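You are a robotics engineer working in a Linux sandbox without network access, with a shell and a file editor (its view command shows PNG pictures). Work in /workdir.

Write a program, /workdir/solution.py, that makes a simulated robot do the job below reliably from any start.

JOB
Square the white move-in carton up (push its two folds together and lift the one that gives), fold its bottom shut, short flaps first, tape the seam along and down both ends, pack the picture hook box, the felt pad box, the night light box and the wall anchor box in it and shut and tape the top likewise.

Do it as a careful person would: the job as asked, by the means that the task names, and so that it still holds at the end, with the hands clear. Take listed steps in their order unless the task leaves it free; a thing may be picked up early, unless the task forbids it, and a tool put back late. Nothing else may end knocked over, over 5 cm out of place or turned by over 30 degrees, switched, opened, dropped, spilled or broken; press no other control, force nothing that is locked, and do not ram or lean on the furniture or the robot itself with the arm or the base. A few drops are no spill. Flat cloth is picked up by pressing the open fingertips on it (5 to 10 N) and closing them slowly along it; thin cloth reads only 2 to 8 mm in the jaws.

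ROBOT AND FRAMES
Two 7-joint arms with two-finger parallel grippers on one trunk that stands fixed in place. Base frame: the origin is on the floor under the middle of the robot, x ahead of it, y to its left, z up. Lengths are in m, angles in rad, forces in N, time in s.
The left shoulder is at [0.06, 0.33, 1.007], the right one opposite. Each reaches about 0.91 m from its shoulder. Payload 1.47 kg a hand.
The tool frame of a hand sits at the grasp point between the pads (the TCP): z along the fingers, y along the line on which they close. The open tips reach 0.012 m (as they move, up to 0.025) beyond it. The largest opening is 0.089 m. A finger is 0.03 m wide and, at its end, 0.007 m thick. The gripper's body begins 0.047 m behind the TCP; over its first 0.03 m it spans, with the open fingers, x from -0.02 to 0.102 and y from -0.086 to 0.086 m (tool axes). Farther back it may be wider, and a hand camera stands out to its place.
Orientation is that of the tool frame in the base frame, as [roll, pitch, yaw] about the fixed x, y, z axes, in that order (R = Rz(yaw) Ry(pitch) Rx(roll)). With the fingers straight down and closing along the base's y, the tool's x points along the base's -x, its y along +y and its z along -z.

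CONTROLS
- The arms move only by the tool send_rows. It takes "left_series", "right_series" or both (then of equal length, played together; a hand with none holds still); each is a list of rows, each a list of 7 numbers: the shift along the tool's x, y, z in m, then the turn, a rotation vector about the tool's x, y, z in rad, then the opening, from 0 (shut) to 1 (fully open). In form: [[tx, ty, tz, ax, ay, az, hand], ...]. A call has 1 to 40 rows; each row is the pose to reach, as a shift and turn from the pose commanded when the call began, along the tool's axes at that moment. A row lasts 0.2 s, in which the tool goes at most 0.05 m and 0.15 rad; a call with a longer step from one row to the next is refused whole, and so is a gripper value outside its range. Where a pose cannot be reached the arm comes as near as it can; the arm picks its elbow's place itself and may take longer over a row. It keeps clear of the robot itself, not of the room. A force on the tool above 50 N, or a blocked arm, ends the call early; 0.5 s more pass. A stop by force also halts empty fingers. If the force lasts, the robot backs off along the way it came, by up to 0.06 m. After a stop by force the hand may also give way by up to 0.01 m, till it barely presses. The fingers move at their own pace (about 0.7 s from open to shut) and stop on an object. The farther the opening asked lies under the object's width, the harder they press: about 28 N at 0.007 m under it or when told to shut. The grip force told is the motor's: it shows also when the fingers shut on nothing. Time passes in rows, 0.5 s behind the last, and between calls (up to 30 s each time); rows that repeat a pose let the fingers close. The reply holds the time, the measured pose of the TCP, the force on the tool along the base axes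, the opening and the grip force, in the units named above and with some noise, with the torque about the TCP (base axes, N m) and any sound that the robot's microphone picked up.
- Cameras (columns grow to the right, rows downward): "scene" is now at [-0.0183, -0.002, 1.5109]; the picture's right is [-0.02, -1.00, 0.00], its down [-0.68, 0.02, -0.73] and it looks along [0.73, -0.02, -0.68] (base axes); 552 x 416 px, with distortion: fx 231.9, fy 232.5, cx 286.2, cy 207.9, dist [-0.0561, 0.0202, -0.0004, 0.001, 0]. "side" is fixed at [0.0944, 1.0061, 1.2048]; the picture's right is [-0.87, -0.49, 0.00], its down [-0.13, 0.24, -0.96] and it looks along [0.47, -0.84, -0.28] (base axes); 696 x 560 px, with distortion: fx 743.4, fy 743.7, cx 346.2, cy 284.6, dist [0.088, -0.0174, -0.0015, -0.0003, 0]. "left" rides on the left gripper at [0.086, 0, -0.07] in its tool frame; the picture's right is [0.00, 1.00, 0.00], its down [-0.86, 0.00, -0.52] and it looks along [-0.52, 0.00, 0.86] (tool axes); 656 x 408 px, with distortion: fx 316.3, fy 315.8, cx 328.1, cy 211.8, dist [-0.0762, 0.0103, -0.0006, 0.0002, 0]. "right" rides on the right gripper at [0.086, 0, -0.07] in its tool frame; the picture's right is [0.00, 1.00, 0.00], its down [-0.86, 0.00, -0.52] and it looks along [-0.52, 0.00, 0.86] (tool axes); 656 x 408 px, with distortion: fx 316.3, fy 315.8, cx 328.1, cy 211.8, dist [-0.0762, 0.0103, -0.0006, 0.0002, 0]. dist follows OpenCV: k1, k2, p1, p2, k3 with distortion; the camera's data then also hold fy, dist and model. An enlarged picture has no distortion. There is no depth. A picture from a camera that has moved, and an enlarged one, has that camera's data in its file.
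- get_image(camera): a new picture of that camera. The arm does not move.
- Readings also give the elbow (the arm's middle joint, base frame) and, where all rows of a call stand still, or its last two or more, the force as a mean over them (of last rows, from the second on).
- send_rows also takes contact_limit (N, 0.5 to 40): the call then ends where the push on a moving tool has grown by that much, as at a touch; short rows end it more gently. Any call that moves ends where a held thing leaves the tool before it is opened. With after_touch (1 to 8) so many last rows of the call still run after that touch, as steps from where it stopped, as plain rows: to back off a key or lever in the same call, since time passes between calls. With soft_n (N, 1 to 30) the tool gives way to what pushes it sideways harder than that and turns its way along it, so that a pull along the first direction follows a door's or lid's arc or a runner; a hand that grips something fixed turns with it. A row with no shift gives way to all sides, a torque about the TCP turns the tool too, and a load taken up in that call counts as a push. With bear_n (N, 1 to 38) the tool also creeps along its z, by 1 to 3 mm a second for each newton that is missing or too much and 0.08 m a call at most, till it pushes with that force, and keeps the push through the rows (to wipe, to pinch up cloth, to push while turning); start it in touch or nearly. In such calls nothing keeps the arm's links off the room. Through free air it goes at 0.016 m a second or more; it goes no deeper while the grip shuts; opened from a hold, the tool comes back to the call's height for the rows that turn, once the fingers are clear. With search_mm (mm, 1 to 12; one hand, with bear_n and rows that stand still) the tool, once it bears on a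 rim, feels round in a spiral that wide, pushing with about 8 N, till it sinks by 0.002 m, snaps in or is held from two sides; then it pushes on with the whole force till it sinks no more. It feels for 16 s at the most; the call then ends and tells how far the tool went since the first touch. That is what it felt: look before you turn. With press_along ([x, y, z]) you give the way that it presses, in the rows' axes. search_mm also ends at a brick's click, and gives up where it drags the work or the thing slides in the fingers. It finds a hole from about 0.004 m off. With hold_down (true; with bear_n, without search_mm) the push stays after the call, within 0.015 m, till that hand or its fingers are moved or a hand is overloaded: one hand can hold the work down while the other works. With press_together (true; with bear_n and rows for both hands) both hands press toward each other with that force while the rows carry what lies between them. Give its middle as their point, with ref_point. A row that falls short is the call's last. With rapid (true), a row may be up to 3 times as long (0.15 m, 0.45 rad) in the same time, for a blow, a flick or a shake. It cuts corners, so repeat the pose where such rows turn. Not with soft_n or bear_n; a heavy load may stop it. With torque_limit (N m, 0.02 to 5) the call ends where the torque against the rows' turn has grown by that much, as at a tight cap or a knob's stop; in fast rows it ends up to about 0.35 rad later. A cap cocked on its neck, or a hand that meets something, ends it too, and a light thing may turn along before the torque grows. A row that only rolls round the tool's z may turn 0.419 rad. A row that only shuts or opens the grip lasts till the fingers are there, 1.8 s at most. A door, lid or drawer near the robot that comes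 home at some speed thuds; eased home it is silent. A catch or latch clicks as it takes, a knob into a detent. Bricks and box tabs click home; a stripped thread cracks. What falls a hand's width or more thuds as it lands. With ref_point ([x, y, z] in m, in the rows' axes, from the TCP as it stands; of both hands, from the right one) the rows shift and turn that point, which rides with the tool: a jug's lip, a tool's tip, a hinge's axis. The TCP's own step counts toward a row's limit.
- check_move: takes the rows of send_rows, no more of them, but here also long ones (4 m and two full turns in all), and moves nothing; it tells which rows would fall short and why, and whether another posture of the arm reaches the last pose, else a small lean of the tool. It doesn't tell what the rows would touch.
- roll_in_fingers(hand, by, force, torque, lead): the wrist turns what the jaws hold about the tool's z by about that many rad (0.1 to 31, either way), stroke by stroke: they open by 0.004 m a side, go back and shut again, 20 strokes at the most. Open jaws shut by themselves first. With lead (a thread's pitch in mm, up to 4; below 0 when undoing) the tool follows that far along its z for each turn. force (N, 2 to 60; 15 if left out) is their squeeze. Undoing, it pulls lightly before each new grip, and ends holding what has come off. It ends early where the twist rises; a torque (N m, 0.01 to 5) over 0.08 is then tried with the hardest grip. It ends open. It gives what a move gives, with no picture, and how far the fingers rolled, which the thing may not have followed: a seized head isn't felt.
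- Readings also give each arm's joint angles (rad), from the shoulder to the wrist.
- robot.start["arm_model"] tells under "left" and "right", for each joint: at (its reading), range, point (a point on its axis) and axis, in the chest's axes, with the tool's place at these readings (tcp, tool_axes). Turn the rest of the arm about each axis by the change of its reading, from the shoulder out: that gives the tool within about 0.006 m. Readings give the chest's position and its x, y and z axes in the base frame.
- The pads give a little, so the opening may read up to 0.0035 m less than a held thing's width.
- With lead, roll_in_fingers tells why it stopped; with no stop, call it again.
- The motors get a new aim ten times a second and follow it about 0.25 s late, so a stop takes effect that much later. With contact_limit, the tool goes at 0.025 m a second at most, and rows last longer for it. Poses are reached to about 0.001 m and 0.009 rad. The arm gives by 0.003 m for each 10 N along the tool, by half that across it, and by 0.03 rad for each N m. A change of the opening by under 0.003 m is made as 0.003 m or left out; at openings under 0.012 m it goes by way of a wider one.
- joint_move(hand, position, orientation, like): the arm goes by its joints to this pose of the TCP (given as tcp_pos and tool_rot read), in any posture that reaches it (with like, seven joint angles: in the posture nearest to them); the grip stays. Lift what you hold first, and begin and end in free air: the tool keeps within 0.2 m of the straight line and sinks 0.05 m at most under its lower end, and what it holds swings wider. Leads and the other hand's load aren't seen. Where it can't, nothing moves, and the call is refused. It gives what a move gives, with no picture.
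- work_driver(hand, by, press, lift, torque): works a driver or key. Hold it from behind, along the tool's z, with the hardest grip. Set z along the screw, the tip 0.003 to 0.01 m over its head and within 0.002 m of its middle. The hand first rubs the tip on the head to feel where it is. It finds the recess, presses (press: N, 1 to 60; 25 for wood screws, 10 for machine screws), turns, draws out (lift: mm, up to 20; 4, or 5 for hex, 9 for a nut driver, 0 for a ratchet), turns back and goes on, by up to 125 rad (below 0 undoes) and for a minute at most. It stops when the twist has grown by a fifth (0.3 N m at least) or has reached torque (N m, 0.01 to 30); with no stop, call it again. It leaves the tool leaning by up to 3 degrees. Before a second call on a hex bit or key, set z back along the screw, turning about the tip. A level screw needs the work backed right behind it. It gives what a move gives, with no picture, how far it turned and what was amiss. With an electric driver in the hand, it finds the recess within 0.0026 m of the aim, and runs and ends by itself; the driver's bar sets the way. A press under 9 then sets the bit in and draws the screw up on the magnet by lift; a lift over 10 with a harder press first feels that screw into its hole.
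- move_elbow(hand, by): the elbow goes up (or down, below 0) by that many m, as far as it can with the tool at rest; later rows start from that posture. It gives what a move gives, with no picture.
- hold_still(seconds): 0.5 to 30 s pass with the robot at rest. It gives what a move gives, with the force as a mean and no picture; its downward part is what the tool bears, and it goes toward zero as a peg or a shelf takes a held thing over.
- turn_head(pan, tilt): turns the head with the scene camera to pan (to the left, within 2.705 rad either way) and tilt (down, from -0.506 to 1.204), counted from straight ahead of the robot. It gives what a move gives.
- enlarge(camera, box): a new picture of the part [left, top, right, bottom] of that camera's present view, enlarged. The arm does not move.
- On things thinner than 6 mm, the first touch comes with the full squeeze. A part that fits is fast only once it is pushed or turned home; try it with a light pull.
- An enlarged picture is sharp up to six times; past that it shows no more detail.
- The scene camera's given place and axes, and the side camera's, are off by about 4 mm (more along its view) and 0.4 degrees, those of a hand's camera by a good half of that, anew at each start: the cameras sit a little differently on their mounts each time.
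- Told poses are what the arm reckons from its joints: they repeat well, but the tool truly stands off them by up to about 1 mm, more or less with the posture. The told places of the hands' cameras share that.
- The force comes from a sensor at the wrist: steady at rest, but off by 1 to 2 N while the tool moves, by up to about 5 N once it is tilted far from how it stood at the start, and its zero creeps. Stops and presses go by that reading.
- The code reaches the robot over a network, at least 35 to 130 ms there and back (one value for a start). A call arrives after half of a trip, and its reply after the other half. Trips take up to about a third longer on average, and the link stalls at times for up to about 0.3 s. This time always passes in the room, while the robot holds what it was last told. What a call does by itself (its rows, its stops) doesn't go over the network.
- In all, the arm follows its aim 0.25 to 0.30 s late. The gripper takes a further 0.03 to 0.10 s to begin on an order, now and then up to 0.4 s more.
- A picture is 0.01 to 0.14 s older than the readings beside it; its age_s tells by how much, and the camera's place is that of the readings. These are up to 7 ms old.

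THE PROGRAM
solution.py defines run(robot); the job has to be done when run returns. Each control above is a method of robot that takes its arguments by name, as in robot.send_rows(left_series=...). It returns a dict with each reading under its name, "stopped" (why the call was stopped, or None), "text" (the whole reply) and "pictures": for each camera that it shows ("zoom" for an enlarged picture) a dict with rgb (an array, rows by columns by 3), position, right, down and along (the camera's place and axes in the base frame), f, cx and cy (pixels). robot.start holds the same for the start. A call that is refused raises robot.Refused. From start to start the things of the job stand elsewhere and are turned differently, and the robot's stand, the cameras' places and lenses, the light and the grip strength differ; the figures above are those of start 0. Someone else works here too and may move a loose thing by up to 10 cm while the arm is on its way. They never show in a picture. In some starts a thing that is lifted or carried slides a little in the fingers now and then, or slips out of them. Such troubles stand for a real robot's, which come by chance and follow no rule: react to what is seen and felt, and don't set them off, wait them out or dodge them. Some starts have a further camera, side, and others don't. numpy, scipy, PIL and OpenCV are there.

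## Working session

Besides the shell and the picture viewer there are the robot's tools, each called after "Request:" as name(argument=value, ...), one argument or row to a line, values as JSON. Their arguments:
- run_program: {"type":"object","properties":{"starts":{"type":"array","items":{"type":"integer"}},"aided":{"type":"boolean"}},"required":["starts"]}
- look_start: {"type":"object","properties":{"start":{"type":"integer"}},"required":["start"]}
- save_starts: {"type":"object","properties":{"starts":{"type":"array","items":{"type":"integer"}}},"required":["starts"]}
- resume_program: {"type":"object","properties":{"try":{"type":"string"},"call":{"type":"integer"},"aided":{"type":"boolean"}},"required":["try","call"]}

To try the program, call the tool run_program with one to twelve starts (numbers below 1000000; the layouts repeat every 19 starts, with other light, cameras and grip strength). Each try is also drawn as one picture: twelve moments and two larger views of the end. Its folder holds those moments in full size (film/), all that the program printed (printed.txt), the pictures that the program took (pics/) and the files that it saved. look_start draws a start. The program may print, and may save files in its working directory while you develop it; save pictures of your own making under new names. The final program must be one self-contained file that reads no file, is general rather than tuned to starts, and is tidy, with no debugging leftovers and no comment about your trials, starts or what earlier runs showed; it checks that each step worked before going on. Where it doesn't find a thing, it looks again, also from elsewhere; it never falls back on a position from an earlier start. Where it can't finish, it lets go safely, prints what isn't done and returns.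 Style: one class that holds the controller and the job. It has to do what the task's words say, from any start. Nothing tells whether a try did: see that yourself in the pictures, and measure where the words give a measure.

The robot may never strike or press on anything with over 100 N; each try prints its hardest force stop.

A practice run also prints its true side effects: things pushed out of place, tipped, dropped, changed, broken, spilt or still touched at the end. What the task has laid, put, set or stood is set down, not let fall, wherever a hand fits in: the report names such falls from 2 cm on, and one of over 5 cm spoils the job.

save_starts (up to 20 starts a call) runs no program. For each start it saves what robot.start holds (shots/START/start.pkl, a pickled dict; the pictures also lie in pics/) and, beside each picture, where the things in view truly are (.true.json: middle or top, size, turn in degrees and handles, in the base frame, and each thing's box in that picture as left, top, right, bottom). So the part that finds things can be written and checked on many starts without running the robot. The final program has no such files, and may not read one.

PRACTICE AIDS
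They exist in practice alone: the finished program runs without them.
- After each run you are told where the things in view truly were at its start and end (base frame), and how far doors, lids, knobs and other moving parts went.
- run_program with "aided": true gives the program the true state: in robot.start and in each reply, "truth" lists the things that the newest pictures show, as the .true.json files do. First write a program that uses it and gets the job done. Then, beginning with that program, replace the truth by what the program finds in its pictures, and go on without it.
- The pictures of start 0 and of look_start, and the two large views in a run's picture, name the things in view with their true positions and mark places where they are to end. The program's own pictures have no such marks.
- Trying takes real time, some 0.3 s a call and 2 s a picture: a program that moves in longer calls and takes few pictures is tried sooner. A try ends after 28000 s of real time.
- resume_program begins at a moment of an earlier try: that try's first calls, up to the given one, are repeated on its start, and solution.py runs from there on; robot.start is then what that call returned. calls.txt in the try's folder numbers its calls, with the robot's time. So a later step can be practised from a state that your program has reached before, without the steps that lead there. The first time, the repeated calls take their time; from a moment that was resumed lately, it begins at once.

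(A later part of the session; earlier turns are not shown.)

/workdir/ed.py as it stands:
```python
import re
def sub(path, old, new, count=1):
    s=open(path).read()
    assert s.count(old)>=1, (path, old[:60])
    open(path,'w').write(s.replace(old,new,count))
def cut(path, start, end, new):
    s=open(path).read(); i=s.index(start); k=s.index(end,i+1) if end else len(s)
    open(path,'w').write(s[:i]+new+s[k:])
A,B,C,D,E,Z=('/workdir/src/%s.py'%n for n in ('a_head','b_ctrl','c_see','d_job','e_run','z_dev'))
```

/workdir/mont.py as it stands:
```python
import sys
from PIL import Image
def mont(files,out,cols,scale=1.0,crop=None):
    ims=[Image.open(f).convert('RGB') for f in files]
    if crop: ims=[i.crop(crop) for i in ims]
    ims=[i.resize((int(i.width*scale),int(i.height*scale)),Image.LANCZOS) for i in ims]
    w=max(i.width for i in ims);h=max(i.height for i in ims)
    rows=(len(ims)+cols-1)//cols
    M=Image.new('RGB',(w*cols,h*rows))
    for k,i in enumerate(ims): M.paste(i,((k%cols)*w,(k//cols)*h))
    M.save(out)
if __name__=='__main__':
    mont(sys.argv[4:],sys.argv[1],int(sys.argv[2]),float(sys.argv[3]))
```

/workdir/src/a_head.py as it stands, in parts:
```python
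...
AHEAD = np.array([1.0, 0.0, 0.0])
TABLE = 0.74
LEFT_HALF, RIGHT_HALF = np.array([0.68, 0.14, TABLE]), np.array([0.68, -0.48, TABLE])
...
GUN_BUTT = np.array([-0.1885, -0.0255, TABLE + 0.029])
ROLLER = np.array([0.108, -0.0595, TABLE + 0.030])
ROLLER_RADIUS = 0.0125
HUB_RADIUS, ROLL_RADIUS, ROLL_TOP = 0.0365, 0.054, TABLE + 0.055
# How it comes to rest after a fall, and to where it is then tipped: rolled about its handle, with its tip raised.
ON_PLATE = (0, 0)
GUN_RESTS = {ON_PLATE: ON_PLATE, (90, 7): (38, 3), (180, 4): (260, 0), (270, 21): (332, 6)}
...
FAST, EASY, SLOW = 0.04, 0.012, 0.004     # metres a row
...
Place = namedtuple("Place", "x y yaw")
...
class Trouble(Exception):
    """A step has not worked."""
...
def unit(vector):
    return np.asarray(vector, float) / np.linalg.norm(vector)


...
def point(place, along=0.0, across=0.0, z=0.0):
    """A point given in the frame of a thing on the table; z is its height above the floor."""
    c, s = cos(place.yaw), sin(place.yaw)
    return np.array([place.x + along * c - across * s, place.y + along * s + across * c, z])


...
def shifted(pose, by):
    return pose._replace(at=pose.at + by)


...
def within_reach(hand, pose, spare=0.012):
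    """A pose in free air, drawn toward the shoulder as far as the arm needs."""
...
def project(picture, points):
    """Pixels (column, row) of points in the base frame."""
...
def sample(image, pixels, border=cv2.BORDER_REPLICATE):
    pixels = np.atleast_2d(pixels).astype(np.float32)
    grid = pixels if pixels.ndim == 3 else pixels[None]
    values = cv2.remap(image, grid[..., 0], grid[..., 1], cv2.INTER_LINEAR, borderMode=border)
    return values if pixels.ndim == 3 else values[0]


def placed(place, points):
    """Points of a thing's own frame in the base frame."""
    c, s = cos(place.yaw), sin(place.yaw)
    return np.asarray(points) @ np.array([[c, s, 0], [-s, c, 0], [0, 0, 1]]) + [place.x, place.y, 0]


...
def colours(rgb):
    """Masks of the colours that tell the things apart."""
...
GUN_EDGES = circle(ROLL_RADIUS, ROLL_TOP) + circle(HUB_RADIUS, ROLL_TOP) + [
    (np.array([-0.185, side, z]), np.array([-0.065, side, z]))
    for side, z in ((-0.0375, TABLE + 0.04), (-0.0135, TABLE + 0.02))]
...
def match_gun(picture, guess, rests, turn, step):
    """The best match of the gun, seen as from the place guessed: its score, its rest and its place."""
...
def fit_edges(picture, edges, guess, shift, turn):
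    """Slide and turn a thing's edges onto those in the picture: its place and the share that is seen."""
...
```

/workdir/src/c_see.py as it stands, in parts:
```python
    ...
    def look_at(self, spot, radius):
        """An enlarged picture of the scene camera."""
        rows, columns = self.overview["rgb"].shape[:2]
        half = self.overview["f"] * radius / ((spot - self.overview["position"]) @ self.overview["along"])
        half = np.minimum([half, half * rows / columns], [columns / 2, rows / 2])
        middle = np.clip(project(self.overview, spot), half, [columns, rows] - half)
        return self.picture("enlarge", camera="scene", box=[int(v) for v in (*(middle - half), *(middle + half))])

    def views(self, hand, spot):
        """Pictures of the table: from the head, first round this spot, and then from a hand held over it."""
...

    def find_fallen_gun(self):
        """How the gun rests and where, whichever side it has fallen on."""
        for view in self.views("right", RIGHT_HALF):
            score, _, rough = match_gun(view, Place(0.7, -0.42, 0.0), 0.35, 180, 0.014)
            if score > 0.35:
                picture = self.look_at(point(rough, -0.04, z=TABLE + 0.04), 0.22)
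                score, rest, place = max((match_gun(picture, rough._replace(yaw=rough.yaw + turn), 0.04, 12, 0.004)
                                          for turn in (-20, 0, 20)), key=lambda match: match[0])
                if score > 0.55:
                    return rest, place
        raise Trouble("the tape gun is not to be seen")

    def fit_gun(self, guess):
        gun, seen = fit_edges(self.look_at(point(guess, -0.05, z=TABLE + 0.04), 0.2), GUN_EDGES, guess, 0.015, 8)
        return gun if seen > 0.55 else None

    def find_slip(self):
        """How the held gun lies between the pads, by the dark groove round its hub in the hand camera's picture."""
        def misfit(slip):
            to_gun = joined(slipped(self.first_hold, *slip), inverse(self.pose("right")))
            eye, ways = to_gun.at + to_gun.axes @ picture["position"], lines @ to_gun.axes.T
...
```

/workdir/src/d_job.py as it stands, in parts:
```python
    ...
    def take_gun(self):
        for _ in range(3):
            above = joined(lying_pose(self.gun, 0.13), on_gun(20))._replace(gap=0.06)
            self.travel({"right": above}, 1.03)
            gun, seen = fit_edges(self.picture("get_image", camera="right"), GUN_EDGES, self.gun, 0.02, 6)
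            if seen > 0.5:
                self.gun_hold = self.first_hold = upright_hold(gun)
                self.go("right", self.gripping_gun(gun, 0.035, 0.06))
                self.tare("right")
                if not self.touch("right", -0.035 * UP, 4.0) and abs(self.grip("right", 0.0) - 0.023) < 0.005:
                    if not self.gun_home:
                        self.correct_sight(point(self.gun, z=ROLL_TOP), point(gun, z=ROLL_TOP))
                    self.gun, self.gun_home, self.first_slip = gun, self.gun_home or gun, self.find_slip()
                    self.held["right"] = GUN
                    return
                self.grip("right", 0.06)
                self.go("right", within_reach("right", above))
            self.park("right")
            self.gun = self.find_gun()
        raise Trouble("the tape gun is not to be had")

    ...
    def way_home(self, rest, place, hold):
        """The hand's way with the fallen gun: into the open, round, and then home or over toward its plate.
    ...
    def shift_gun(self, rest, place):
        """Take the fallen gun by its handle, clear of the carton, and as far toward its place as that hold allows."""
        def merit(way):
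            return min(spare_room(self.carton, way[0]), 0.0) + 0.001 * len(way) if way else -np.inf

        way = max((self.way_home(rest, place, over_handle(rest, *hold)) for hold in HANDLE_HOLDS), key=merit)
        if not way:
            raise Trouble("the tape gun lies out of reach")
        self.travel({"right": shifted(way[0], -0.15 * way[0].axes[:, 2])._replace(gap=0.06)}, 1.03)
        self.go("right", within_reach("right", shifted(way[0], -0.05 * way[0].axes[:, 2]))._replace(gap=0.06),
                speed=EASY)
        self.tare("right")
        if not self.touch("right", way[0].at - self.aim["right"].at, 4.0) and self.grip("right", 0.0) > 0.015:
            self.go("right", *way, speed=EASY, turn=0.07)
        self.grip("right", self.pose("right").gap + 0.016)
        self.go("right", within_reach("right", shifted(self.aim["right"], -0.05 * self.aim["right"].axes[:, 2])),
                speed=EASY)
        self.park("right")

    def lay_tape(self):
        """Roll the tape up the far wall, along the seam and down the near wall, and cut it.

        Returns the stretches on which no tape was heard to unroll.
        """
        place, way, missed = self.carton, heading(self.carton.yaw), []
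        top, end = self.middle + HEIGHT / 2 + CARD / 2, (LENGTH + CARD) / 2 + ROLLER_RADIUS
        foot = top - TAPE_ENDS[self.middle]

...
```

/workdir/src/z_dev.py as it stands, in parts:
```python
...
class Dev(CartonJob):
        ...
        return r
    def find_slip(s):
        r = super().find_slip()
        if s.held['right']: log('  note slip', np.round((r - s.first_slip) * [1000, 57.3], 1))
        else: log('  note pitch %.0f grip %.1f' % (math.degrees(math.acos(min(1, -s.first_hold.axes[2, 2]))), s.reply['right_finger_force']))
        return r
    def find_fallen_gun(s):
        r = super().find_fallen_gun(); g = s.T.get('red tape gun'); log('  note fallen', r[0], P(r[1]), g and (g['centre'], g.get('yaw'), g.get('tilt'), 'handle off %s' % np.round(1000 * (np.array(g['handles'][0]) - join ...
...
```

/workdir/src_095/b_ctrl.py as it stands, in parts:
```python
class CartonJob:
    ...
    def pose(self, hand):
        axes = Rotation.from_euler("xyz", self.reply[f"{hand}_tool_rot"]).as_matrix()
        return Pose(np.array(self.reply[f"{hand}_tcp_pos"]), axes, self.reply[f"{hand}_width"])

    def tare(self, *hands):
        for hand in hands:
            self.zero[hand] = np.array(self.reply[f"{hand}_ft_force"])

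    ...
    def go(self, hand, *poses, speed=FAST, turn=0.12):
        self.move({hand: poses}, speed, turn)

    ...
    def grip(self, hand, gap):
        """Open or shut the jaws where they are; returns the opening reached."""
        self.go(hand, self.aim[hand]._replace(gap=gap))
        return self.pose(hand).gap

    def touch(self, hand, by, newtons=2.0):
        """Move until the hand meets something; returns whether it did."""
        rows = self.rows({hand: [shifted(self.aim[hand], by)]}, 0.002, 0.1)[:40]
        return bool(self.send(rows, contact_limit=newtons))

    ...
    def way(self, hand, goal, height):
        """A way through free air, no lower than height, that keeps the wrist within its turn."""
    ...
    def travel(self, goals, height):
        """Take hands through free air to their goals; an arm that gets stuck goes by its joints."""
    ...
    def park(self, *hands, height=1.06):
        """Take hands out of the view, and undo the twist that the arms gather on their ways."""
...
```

```bash
cd /workdir; cat > tmp_edit.py <<'EOF'
from ed import *
cut(C,'    def find_fallen_gun(','    def fit_gun(','''    def find_fallen_gun(self):
        """How the gun rests and where, whichever side it has fallen on."""
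        for view in self.views("right", RIGHT_HALF):
            _, _, rough = match_gun(view, Place(*RIGHT_HALF[:2], 0.0), GUN_RESTS, 180, 12)
            picture = self.look_at(point(rough, z=TABLE + 0.04), 0.3)
            _, rest, rough = match_gun(picture, rough, GUN_RESTS, 180, 6)
            score, _, place = match_gun(picture, rough, [rest], 6, 1.5)
            if score > 0.62:
                return rest, place
        raise Trouble("the tape gun is not to be seen")

''')
sub(D,'''        if not self.touch("right", way[0].at - self.aim["right"].at, 4.0) and self.grip("right", 0.0) > 0.015:
            self.go("right", *way, speed=EASY, turn=0.07)
''','''        if not self.touch("right", way[0].at - self.aim["right"].at, 4.0):
            if abs(self.grip("right", 0.0) - HANDLE[rest[0] % 180 > 0]) < 0.005:
                self.go("right", *way, speed=EASY, turn=0.07)
''')
sub(D,'abs(self.grip("right", 0.0) - 0.023) < 0.005','abs(self.grip("right", 0.0) - HANDLE[0]) < 0.005')
sub(A,'ROLLER_RADIUS = 0.0125\n','ROLLER_RADIUS = 0.0125\nHANDLE = (0.023, 0.033)                   # as the jaws read it, across and from top to bottom\n')
EOF
python3 tmp_edit.py; cat build.sh; ./build.sh 096_start140:drop115 'fetch_gun' 'gun_truth(j,"FETCHED")'
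```

```text
#!/bin/bash
# build.sh                       -> final solution.py
# build.sh STATE step step ...   -> dev solution.py (STATE = - or run:name)
cd /workdir
if [ $# = 0 ]; then cat src/[a-y]_*.py > solution.py; else
  st=$1; shift
  [ "$st" = - ] && st="" || st=$(ls /workdir/runs/${st%%:*}*/state_*${st##*:}*.pkl | head -1)
  cat src/[a-z]_*.py e.py > solution.py
  python3 - "$st" "$@" >> solution.py <<'PY'
import sys
print('STATE=%r\nSTEPS=%r'%(sys.argv[1],sys.argv[2:]))
PY
  [ -n "$st" ] && grep -h "=== $(basename $st .pkl | cut -c7-)" $(dirname $st)/log.txt
fi
python3 -m py_compile solution.py
=== drop115 call 115 t=280 carton (0.6230,-0.1465,-15.2) L-0.7,-0.1,-0.0,1.8,-0.0,1.4,-0.8 R-0.8,-0.1,0.0,1.8,-0.0,1.4,-0.8
```

```bash
cd /workdir; sed -n '112,119p' runs/096_start140/calls.txt | cut -c1-150
```

```text
112 277.8 s send_rows
113 280.2 s send_rows
114 280.4 s get_image
115 280.5 s enlarge
116 280.6 s enlarge
117 280.9 s enlarge
118 282.8 s enlarge
119 287.0 s send_rows
```

Request:
resume_program(
  try="096_start140",
  call=115,
  aided=true,
)

```text
start 140: the program ran to its end; ended at 409 s after 42 calls; force stops 0; side effects: none; picture: runs/097_start140/film.png
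truly, at the start (base frame, m): white move-in carton middle [0.632, -0.18, 0.742], turned -96.0 degrees; picture hook box middle [0.693, 0.198, 0.766], turned 173.0 degrees; white move-in carton inside top [0.588, -0.175, 0.818], turned -96.0 degrees; felt pad box middle [0.577, 0.211, 0.763], turned 173.0 degrees; night light box middle [0.681, 0.099, 0.768], turned 173.0 degrees; wall anchor box middle [0.566, 0.112, 0.765], turned 173.0 degrees; spares board middle [0.629, 0.155, 0.744], turned 173.0 degrees; white move-in carton front bottom flap middle [0.544, -0.171, 0.742], turned to 0.0 degrees (shut 90.0, open 0.0); white move-in carton back bottom flap middle [0.529, -0.32, 0.751], turned to 0.0 degrees (shut 90.0, open 0.0); white move-in carton left bottom flap middle [0.551, -0.136, 0.748], turned to 0.0 degrees (shut 90.0, open 0.0); white move-in carton right bottom flap middle [0.53, -0.355, 0.744], turned to -0.0 degrees (shut 90.0, open 0.0); white move-in carton back wall middle [0.618, -0.329, 0.751], turned to 178.0 degrees (shut 90.0, open 0.0); white move-in carton left wall middle [0.636, -0.145, 0.748], turned to 2.0 degrees (shut 90.0, open 0.0); white move-in carton right wall middle [0.614, -0.364, 0.744], turned to 2.0 degrees (shut 90.0, open 0.0)
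truly, at the end (base frame, m): white move-in carton middle [0.603, -0.22, 0.866], turned -16.0 degrees; picture hook box middle [0.693, 0.198, 0.766], turned 173.0 degrees; white move-in carton inside top [0.623, -0.146, 0.911], turned -16.0 degrees; felt pad box middle [0.577, 0.211, 0.763], turned 173.0 degrees; night light box middle [0.681, 0.099, 0.768], turned 173.0 degrees; wall anchor box middle [0.566, 0.112, 0.765], turned 173.0 degrees; red tape gun middle [0.561, -0.522, 0.769], turned -34.0 degrees
truly, parts that move: white move-in carton front bottom flap turns from 90 (shut) to 0 (open) degrees: 0 at the start, 0 to 0.1 on the way, 0 at the end; white move-in carton back bottom flap turns from 90 (shut) to 0 (open) degrees: 0 at the start, -1.5 to 0 on the way, -1.5 at the end; white move-in carton left bottom flap turns from 90 (shut) to 0 (open) degrees: 0 at the start, 0 to 155.7 on the way, 94.4 at the end; white move-in carton right bottom flap turns from 90 (shut) to 0 (open) degrees: -0 at the start, -0 to 149.1 on the way, 90.3 at the end; white move-in carton back wall turns from 90 (shut) to 0 (open) degrees: 178 at the start, 45 to 178 on the way, 92.5 at the end; white move-in carton left wall turns from 90 (shut) to 0 (open) degrees: 2 at the start, 2 to 135 on the way, 87.5 at the end; white move-in carton right wall turns from 90 (shut) to 0 (open) degrees: 2 at the start, 2 to 135 on the way, 87.5 at the end; white move-in carton back top flap turns from 90 (shut) to 0 (open) degrees: 0 at the start, 0 to 1.5 on the way, 1.3 at the end
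```

```bash
cd /workdir; cut -c1-190 runs/097_start140/log.txt; python3 mont.py v/a.png 4 0.6 $(ls runs/097_start140/pics/*zoom.png)
```

```text
=== x0 call 115 t=280 carton (0.6230,-0.1465,-15.2) L-0.7,-0.1,-0.0,1.8,-0.0,1.4,-0.8 R-0.8,-0.1,0.0,1.8,-0.0,1.4,-0.8
116 enlarge | C=0.603,-0.220,0.866/-16/90 pad=0.577,0.211,0.763/173/0 ligh=0.681,0.099,0.768/173/0 hook=0.693,0.198,0.766/173/0 gun=0.623,-0.487,0.767/156/176 anch=0.566,0.112,0.765/173/0
  fit 1 (0.6169,-0.5153,0.4) -> (0.6229,-0.4976,-10.2) seen 0.22 0.1s
  note fallen (180, 4) (0.5900,-0.4640,156.0) ([0.623, -0.487, 0.767], 156.0, 176, 'handle off [ 5. -0. -1.]')
119 R0.669,-0.527,0.922 F0.1,-0.1,-0.5 | lbf=94 lw=88 rbf=90 t-sh=0.941,-0.662,0.786/0/0
120 R0.669,-0.527,0.822 F0.1,-0.3,-0.3 | 
121 R0.669,-0.527,0.771 F0.1,0.2,0.2 | 
122 R0.669,-0.527,0.772 F-0.5,-0.2,0.2 w0.0219 | gun=0.623,-0.488,0.767/156/176
123 R0.661,-0.424,0.771 F-0.5,-0.5,0.4 w0.0219 | ktf=1 gun=0.632,-0.477,0.767/-102/176
124 R0.538,-0.457,0.823 F1.5,1.3,-2.0 w0.0219 | gun=0.585,-0.491,0.806/-35/118
125 R0.534,-0.463,0.824 F1.5,1.2,-2.3 w0.0219 | gun=0.583,-0.492,0.806/-35/101
126 R0.534,-0.461,0.822 F0.5,0.1,0.7 | gun=0.575,-0.504,0.802/-42/90
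127 R0.509,-0.504,0.831 F0.6,0.4,0.8 | gun=0.573,-0.507,0.802/-37/90
128 R0.436,-0.582,1.071 F0.2,0.2,0.6 | gun=0.557,-0.400,0.767/12/176
129 R0.381,-0.640,1.080 F0.1,0.0,0.5 | 
130 R0.379,-0.640,1.080 F0.2,-0.2,0.6 JOINTMOVE | 
  fit 2 (0.6169,-0.5153,0.4) -> (0.6357,-0.5010,-9.7) seen 0.04 0.1s
  note fallen (180, 4) (0.5940,-0.4000,12.0) ([0.557, -0.4, 0.767], 12.0, 176, 'handle off [-1. -0. -1.]')
134 R0.426,-0.409,0.917 F0.1,0.0,0.5 | kbf=-2
135 R0.460,-0.402,0.824 F0.1,0.0,0.5 QR-0.3,-0.1,0.2,2.7,0.7,0.2,-1.0 | 
136 R0.476,-0.398,0.776 F0.2,0.1,0.2 QR-0.3,0.2,0.2,2.6,1.0,0.1,-1.3 | 
137 R0.476,-0.398,0.776 F-0.1,0.7,0.2 w0.0219 QR-0.3,0.2,0.2,2.6,1.0,0.1,-1.3 | 
138 R0.535,-0.430,0.788 F1.4,1.7,-2.5 w0.0219 QR-0.0,0.3,-0.1,2.4,1.0,0.0,-0.5 | gun=0.591,-0.487,0.776/-35/167
139 R0.520,-0.454,0.825 F1.6,0.3,-2.2 w0.0219 | gun=0.589,-0.491,0.806/-36/100
140 R0.519,-0.453,0.824 F0.4,-0.1,0.4 | gun=0.582,-0.500,0.801/-45/90
141 R0.480,-0.484,0.832 F0.2,-0.1,0.5 | gun=0.560,-0.479,0.789/-44/90
142 R0.387,-0.631,1.079 F0.0,0.2,0.0 | 
143 R0.381,-0.639,1.081 F0.2,0.3,-0.1 | 
  fit 3 (0.6169,-0.5153,0.4) -> (0.6098,-0.5310,1.8) seen 0.29 0.2s
  note fallen (270, 21) (0.5900,-0.5080,-43.5) ([0.56, -0.479, 0.789], -44.0, 90, 'handle off [-2.  6.  1.]')
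147 R0.467,-0.391,0.931 F0.4,0.1,0.2 | 
148 R0.492,-0.414,0.838 F0.2,0.3,0.6 QR-1.5,-0.0,1.3,2.6,-0.5,0.3,1.1 | 
149 R0.504,-0.425,0.790 F0.1,-0.7,-0.6 QR-1.2,0.3,0.9,2.4,-1.2,0.4,1.6 | 
150 R0.505,-0.425,0.790 F0.0,-0.4,-0.6 w0.0339 QR-1.2,0.3,0.9,2.4,-1.2,0.4,1.6 | gun=0.561,-0.479,0.789/-44/90
151 R0.506,-0.476,0.793 F-0.1,0.2,3.3 w0.0339 | gun=0.580,-0.498,0.787/-35/29
152 R0.506,-0.476,0.794 F-0.2,-0.1,1.0 | gun=0.577,-0.509,0.780/-40/11
153 R0.479,-0.512,0.818 F0.0,-0.1,-0.3 | gun=0.562,-0.520,0.770/-34/1
154 R0.381,-0.639,1.080 F-0.1,0.0,-0.6 | gun=0.561,-0.522,0.769/-34/0
155 R0.380,-0.640,1.081 F0.0,0.0,-1.0 JOINTMOVE | 
  fit 4 (0.6169,-0.5153,0.4) -> (0.5971,-0.5348,-10.2) seen 0.75 0.1s
=== x1 call 156 t=409 carton (0.6230,-0.1465,-15.2) L-0.7,-0.1,-0.0,1.8,-0.0,1.4,-0.8 R-0.7,-0.1,-0.0,1.8,-0.0,1.4,-0.8
  note FETCHED ([0.561, -0.522, 0.769], -34.0, 0, [0.474, -0.483, 0.769]) carton [0.603, -0.22, 0.866] -16.0
=== end call 157 t=409 carton (0.6230,-0.1465,-15.2) L-0.7,-0.1,-0.0,1.8,-0.0,1.4,-0.8 R-0.7,-0.1,-0.0,1.8,-0.0,1.4,-0.8
```

View /workdir/v/a.png

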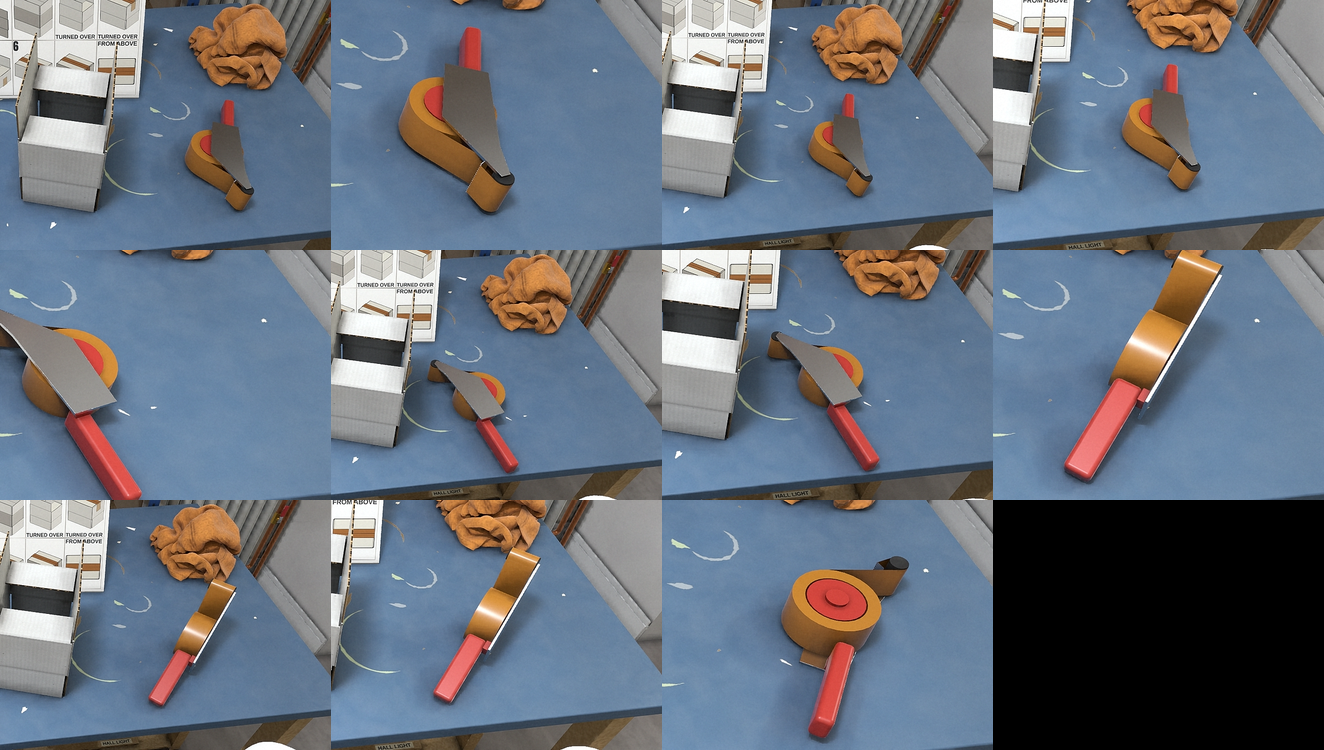

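```bash
cd /workdir; cat > tmp_edit.py <<'EOF'
from ed import *
cut(C,'    def fit_gun(','    def find_slip(','''    def fit_gun(self, guess):
        """The gun if it lies on its plate close to this place, or None."""
        picture = self.look_at(point(guess, -0.05, z=TABLE + 0.04), 0.2)
        gun, seen = fit_edges(picture, GUN_EDGES, guess, 0.015, 8)
        handle = placed(gun, GUN_BUTT + np.outer(np.linspace(0.015, 0.11, 9), AHEAD))
        return gun if seen > 0.55 and colours(sample(picture["rgb"], project(picture, handle)))["red"].mean() > 0.7 else None

''')
sub(C,'''        handle = placed(gun, GUN_BUTT + np.outer(np.linspace(0.015, 0.11, 9), AHEAD))
        return gun if seen > 0.55 and colours(sample(picture["rgb"], project(picture, handle)))["red"].mean() > 0.7 else None
''','''        handle = project(picture, placed(gun, GUN_BUTT + np.outer(np.linspace(0.015, 0.11, 9), AHEAD)))
        return gun if seen > 0.55 and colours(sample(picture["rgb"], handle))["red"].mean() > 0.7 else None
''')
cut(D,'        self.travel({"right": shifted(way[0], -0.15','    def lay_tape(','''        self.travel({"right": drawn_back(way[0], 0.15)._replace(gap=0.06)}, 1.03)
        self.go("right", drawn_back(way[0], 0.05)._replace(gap=0.06), speed=EASY)
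        self.tare("right")
        if not self.touch("right", way[0].at - self.aim["right"].at, 4.0):
            if abs(self.grip("right", 0.0) - HANDLE[rest[0] % 180 > 0]) < 0.005:
                self.go("right", *way, speed=EASY, turn=0.07)
        self.grip("right", self.pose("right").gap + 0.02)
        self.go("right", drawn_back(self.aim["right"], 0.085), speed=EASY)
        self.park("right")

''')
sub(D,'''        way = max((self.way_home(''','''        def drawn_back(pose, by):
            return within_reach("right", shifted(pose, -by * pose.axes[:, 2]))

        way = max((self.way_home(''')
EOF
python3 tmp_edit.py; awk '{print}' runs/094_start140/calls.txt | grep -n "get_image\|enlarge" | sed -n '20,40p' | cut -c1-60; ls runs/094_start140/pics | head -3; ls keep/f140 | grep png | sed -n '24,44p' | tr '\n' ' '; cat runs/094_start140/printed.txt
```

```text
69:69 145.7 s enlarge
72:72 154.3 s enlarge
88:88 201.3 s enlarge
91:91 209.6 s enlarge
98:98 238.6 s enlarge
99:99 238.8 s enlarge
101:101 243.7 s enlarge
125:125 287.0 s get_image
129:129 294.5 s get_image
130:130 294.7 s enlarge
141:141 322.8 s enlarge
142:142 322.9 s enlarge
143:143 323.6 s get_image
144:144 324.1 s enlarge
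145:145 324.7 s enlarge
147:147 328.8 s get_image
150:150 334.3 s enlarge
151:151 334.4 s enlarge
152:152 335.0 s get_image
153:153 335.6 s enlarge
154:154 336.1 s enlarge
000_left.json
000_left.png
000_right.json
088_zoom.png 092_zoom.png 112_zoom.png 116_zoom.png 124_zoom.png 126_zoom.png 128_zoom.png 155_right.png 159_right.png 160_zoom.png 173_zoom.png 174_zoom.png 175_scene.png 176_zoom.png 177_zoom.png 179_right.png 182_zoom.png 183_zoom.png 184_scene.png 185_zoom.png 186_zoom.png Trouble: the tape gun has slipped in the right hand
Trouble: the tape gun is not to be seen
Trouble: the tape gun is not to be seen
Trouble: the tape gun is not to be seen
Trouble: the tape gun is not to be seen
Trouble: the tape gun is not to be seen
Not done: shutting and taping the bottom; turning the carton upright; packing the picture hook box; packing the felt pad box; packing the night light box; packing the wall anchor box; shutting and taping the top; putting the tape gun back.
```

```bash
cd /workdir; sed -n '130,141p' runs/094_start140/calls.txt | tr '\n' ';'; ./build.sh 096_start140:drop115 'gun_truth(j,"START")' '6:8' 'gun_truth(j,"END")'
```

```text
130 294.7 s enlarge;131 301.0 s send_rows;132 303.6 s hold_still;133 304.7 s send_rows;134 306.5 s send_rows;135 308.1 s send_rows;136 309.8 s send_rows;137 314.6 s send_rows;138 319.9 s send_rows;139 321.4 s send_rows;140 322.7 s joint_move;141 322.8 s enlarge;=== drop115 call 115 t=280 carton (0.6230,-0.1465,-15.2) L-0.7,-0.1,-0.0,1.8,-0.0,1.4,-0.8 R-0.8,-0.1,0.0,1.8,-0.0,1.4,-0.8
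```

Request:
resume_program(
  try="094_start140",
  call=140,
  aided=true,
)

```text
start 140: the program ran to its end; ended at 572 s after 128 calls; force stops 0; side effects: none; picture: runs/098_start140/film.png
truly, at the start (base frame, m): white move-in carton middle [0.632, -0.18, 0.742], turned -96.0 degrees; picture hook box middle [0.693, 0.198, 0.766], turned 173.0 degrees; white move-in carton inside top [0.588, -0.175, 0.818], turned -96.0 degrees; felt pad box middle [0.577, 0.211, 0.763], turned 173.0 degrees; night light box middle [0.681, 0.099, 0.768], turned 173.0 degrees; wall anchor box middle [0.566, 0.112, 0.765], turned 173.0 degrees; spares board middle [0.629, 0.155, 0.744], turned 173.0 degrees; white move-in carton front bottom flap middle [0.544, -0.171, 0.742], turned to 0.0 degrees (shut 90.0, open 0.0); white move-in carton back bottom flap middle [0.529, -0.32, 0.751], turned to 0.0 degrees (shut 90.0, open 0.0); white move-in carton left bottom flap middle [0.551, -0.136, 0.748], turned to 0.0 degrees (shut 90.0, open 0.0); white move-in carton right bottom flap middle [0.53, -0.355, 0.744], turned to -0.0 degrees (shut 90.0, open 0.0); white move-in carton back wall middle [0.618, -0.329, 0.751], turned to 178.0 degrees (shut 90.0, open 0.0); white move-in carton left wall middle [0.636, -0.145, 0.748], turned to 2.0 degrees (shut 90.0, open 0.0); white move-in carton right wall middle [0.614, -0.364, 0.744], turned to 2.0 degrees (shut 90.0, open 0.0)
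truly, at the end (base frame, m): white move-in carton middle [0.61, -0.221, 0.866], turned -13.0 degrees; picture hook box middle [0.693, 0.198, 0.766], turned 173.0 degrees; white move-in carton inside top [0.628, -0.146, 0.911], turned -13.0 degrees; felt pad box middle [0.577, 0.211, 0.763], turned 173.0 degrees; night light box middle [0.681, 0.099, 0.768], turned 173.0 degrees; wall anchor box middle [0.566, 0.112, 0.765], turned 173.0 degrees; red tape gun middle [0.585, -0.524, 0.769], turned 1.0 degrees
truly, parts that move: white move-in carton front bottom flap turns from 90 (shut) to 0 (open) degrees: 0 at the start, 0 to 90.5 on the way, 90.4 at the end; white move-in carton back bottom flap turns from 90 (shut) to 0 (open) degrees: 0 at the start, -1.5 to 90.4 on the way, 90.4 at the end; white move-in carton left bottom flap turns from 90 (shut) to 0 (open) degrees: 0 at the start, 0 to 157.9 on the way, 95.7 at the end; white move-in carton right bottom flap turns from 90 (shut) to 0 (open) degrees: -0 at the start, -0 to 152.5 on the way, 92.1 at the end; white move-in carton back wall turns from 90 (shut) to 0 (open) degrees: 178 at the start, 45 to 178 on the way, 92.5 at the end; white move-in carton left wall turns from 90 (shut) to 0 (open) degrees: 2 at the start, 2 to 135 on the way, 87.5 at the end; white move-in carton right wall turns from 90 (shut) to 0 (open) degrees: 2 at the start, 2 to 135 on the way, 87.5 at the end; white move-in carton back top flap turns from 90 (shut) to 0 (open) degrees: 0 at the start, -1.8 to 1.6 on the way, 1.1 at the end
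```

```bash
cd /workdir; cut -c1-170 runs/098_start140/log.txt | head -48; python3 mont.py v/a.png 4 0.6 $(ls runs/098_start140/pics/*zoom.png | head -8)
```

```text
=== x0 call 115 t=280 carton (0.6230,-0.1465,-15.2) L-0.7,-0.1,-0.0,1.8,-0.0,1.4,-0.8 R-1.1,-0.1,0.3,1.8,0.0,1.4,-0.8
116 get_image | C=0.607,-0.224,0.866/-14/90 pad=0.577,0.211,0.763/173/0 ligh=0.681,0.099,0.768/173/0 hook=0.693,0.198,0.766/173/0 anch=0.566,0.112,0.765/173/0
  note START None carton [0.607, -0.224, 0.866] -14.0
=== s06 call 116 t=280 carton (0.6230,-0.1465,-15.2) L-0.7,-0.1,-0.0,1.8,-0.0,1.4,-0.8 R-1.1,-0.1,0.3,1.8,0.0,1.4,-0.8
  fit 1 (0.6169,-0.5153,0.4) -> (0.6286,-0.5250,3.9) seen 0.00 0.1s
  note fallen (270, 21) (0.7660,-0.3800,-40.5) ([0.623, -0.487, 0.767], 156.0, 176, 'handle off [  35. -243.  -10.]')
120 R0.663,-0.342,1.034 F0.3,0.0,0.1 | kbf=53 fbf=53 ftf=1 lbf=96 lw=87 rbf=92 gun=0.735,-0.355,0.789/-42/90
121 R0.689,-0.315,0.938 F0.4,-0.4,0.2 | 
122 R0.688,-0.315,0.839 F0.4,-0.2,-0.1 | ktf=1
123 R0.687,-0.314,0.788 F-0.2,-0.1,0.2 | 
124 R0.687,-0.314,0.788 F0.2,-0.5,0.3 w0.0339 | gun=0.736,-0.356,0.790/-40/90
125 R0.529,-0.463,0.797 F-0.2,-0.2,0.2 w0.0339 | gun=0.584,-0.496,0.795/-35/77
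126 R0.521,-0.482,0.791 F0.7,0.7,0.9 w0.0339 | gun=0.581,-0.503,0.787/-36/28
127 R0.521,-0.482,0.790 F0.4,0.1,1.5 | gun=0.580,-0.513,0.779/-39/12
128 R0.501,-0.555,0.831 F0.0,0.3,1.9 | gun=0.577,-0.544,0.792/-20/21
129 R0.433,-0.604,1.070 F-0.1,0.3,0.2 | gun=0.567,-0.545,0.769/-27/0
130 R0.381,-0.640,1.079 F0.0,0.0,0.2 | 
131 R0.380,-0.640,1.080 F-0.1,0.1,0.3 JOINTMOVE | 
  fit 2 (0.6169,-0.5153,0.4) -> (0.6102,-0.5355,-9.4) seen 0.41 0.1s
  note fallen (0, 0) (0.6060,-0.5560,-27.0) ([0.567, -0.545, 0.769], -27.0, 0, 'handle off [-3.  3.  0.]')
  fit 3 (0.6060,-0.5560,-27.0) -> (0.6045,-0.5538,-26.5) seen 1.00 0.1s
136 R0.443,-0.500,0.921 F0.0,0.0,0.3 | 
137 R0.474,-0.516,0.827 F0.0,0.0,0.2 QR-0.7,0.1,0.3,2.6,-0.1,0.1,0.1 | 
138 R0.490,-0.524,0.780 F0.1,0.0,0.2 QR-0.6,0.2,0.1,2.5,-0.4,0.0,0.4 | 
139 R0.490,-0.523,0.780 F-0.3,1.0,0.2 w0.0219 QR-0.6,0.2,0.1,2.5,-0.4,0.0,0.4 | gun=0.567,-0.544,0.769/-27/0
140 R0.502,-0.541,0.780 F0.4,-0.7,-2.1 w0.0219 QR-1.2,0.4,0.7,2.4,-0.3,0.1,-0.3 | gun=0.580,-0.524,0.769/0/0
141 R0.502,-0.541,0.780 F0.5,0.1,-2.8 w0.0219 QR-1.2,0.4,0.7,2.4,-0.3,0.1,-0.3 | 
142 R0.502,-0.541,0.780 F0.2,0.1,0.2 QR-1.2,0.4,0.7,2.4,-0.3,0.1,-0.3 | 
143 R0.472,-0.541,0.860 F-0.2,0.3,0.5 QR-2.1,0.1,1.6,2.5,0.1,0.3,-0.7 | 
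144 R0.381,-0.640,1.079 F-0.1,0.3,0.1 | 
145 R0.381,-0.640,1.080 F-0.1,0.2,0.0 JOINTMOVE | 
  fit 4 (0.6169,-0.5153,0.4) -> (0.6162,-0.5141,1.2) seen 1.00 0.1s
  fit 5 (0.6230,-0.1465,-15.2) -> (0.6295,-0.1415,-9.7) seen 0.61 0.1s
  fit 6 (0.6230,-0.1465,-15.2) -> (0.6235,-0.1555,-14.2) seen 0.62 0.1s
  fit 7 (0.6230,-0.1465,-15.2) -> (0.6300,-0.1510,-14.9) seen 0.78 0.1s
  fit 8 (0.6230,-0.1465,-15.2) -> (0.6161,-0.1753,-28.5) seen 0.61 0.4s
  fit 9 (0.6230,-0.1465,-15.2) -> (0.6230,-0.1554,-14.5) seen 0.64 0.4s
  fit 10 (0.6230,-0.1465,-15.2) -> (0.6250,-0.1485,-13.6) seen 0.88 0.3s
  found ((-,-,-,-),2) (0.6250,-0.1485,-13.6) lw=87 ERR -4,3,0.4
149 L0.658,0.023,1.077 F0.2,0.1,-0.4 R0.583,-0.319,1.080 F0.0,0.3,0.1 | 
  fit 11 (0.6250,-0.1485,-13.6) -> (0.6247,-0.1489,-13.6) seen 0.88 0.1s
151 R0.594,-0.275,0.931 F-0.3,0.4,0.0 | 
152 R0.601,-0.246,0.932 F0.1,0.8,0.1 | C=0.608,-0.221,0.866/-14/90
153 L0.657,0.023,0.968 F0.5,0.1,-0.7 | 
154 L0.640,-0.050,0.999 F-0.3,0.5,-0.1 | 
155 L0.635,-0.071,0.994 F-0.5,-0.3,0.1 | 
156 L0.631,-0.087,0.982 F-0.4,0.0,-0.1 | 
157 L0.626,-0.109,0.948 F0.4,-3.7,-5.2 | C=0.608,-0.222,0.866/-14/90 kbf=86
```

View /workdir/v/a.png

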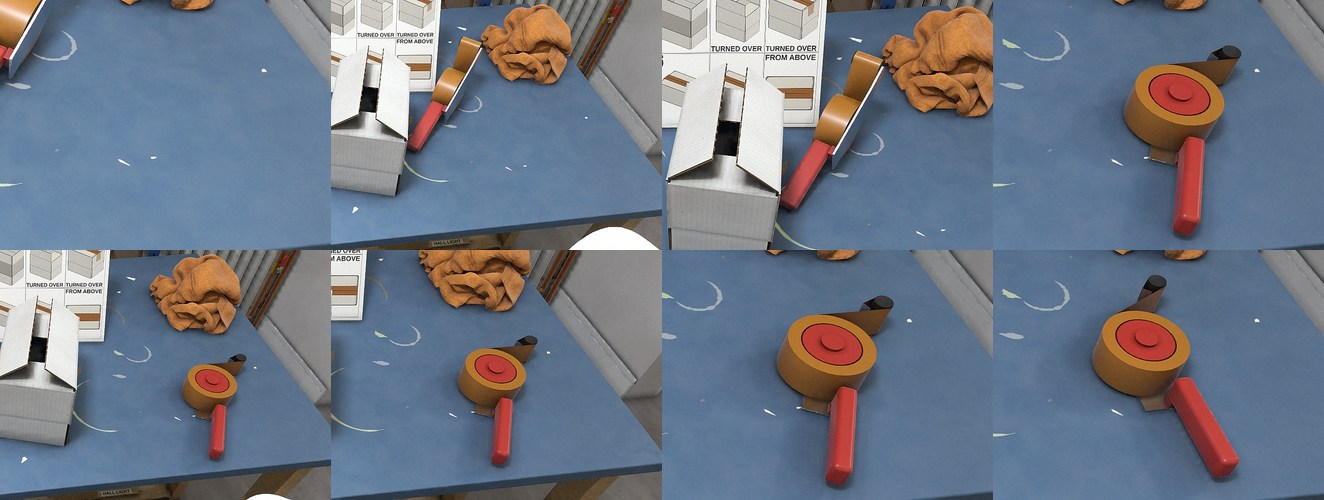

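```bash
cd /workdir; cat > tmp_edit.py <<'EOF'
from ed import *
sub(D,'''        def drawn_back(pose, by):
            return within_reach("right", shifted(pose, -by * pose.axes[:, 2]))
''','''        def drawn_back(pose, by):
            """Along the fingers, but level where one of them lies under the handle."""
            return within_reach("right", shifted(pose, -by * unit(pose.axes[:, 2] * [1, 1, abs(pose.axes[2, 1]) < 0.5])))
''')
EOF
python3 tmp_edit.py; ./build.sh - '0:6' 'drops(j,(0,2),(1,0),(0,4),(0,1))'
```

```text
(no output)
```

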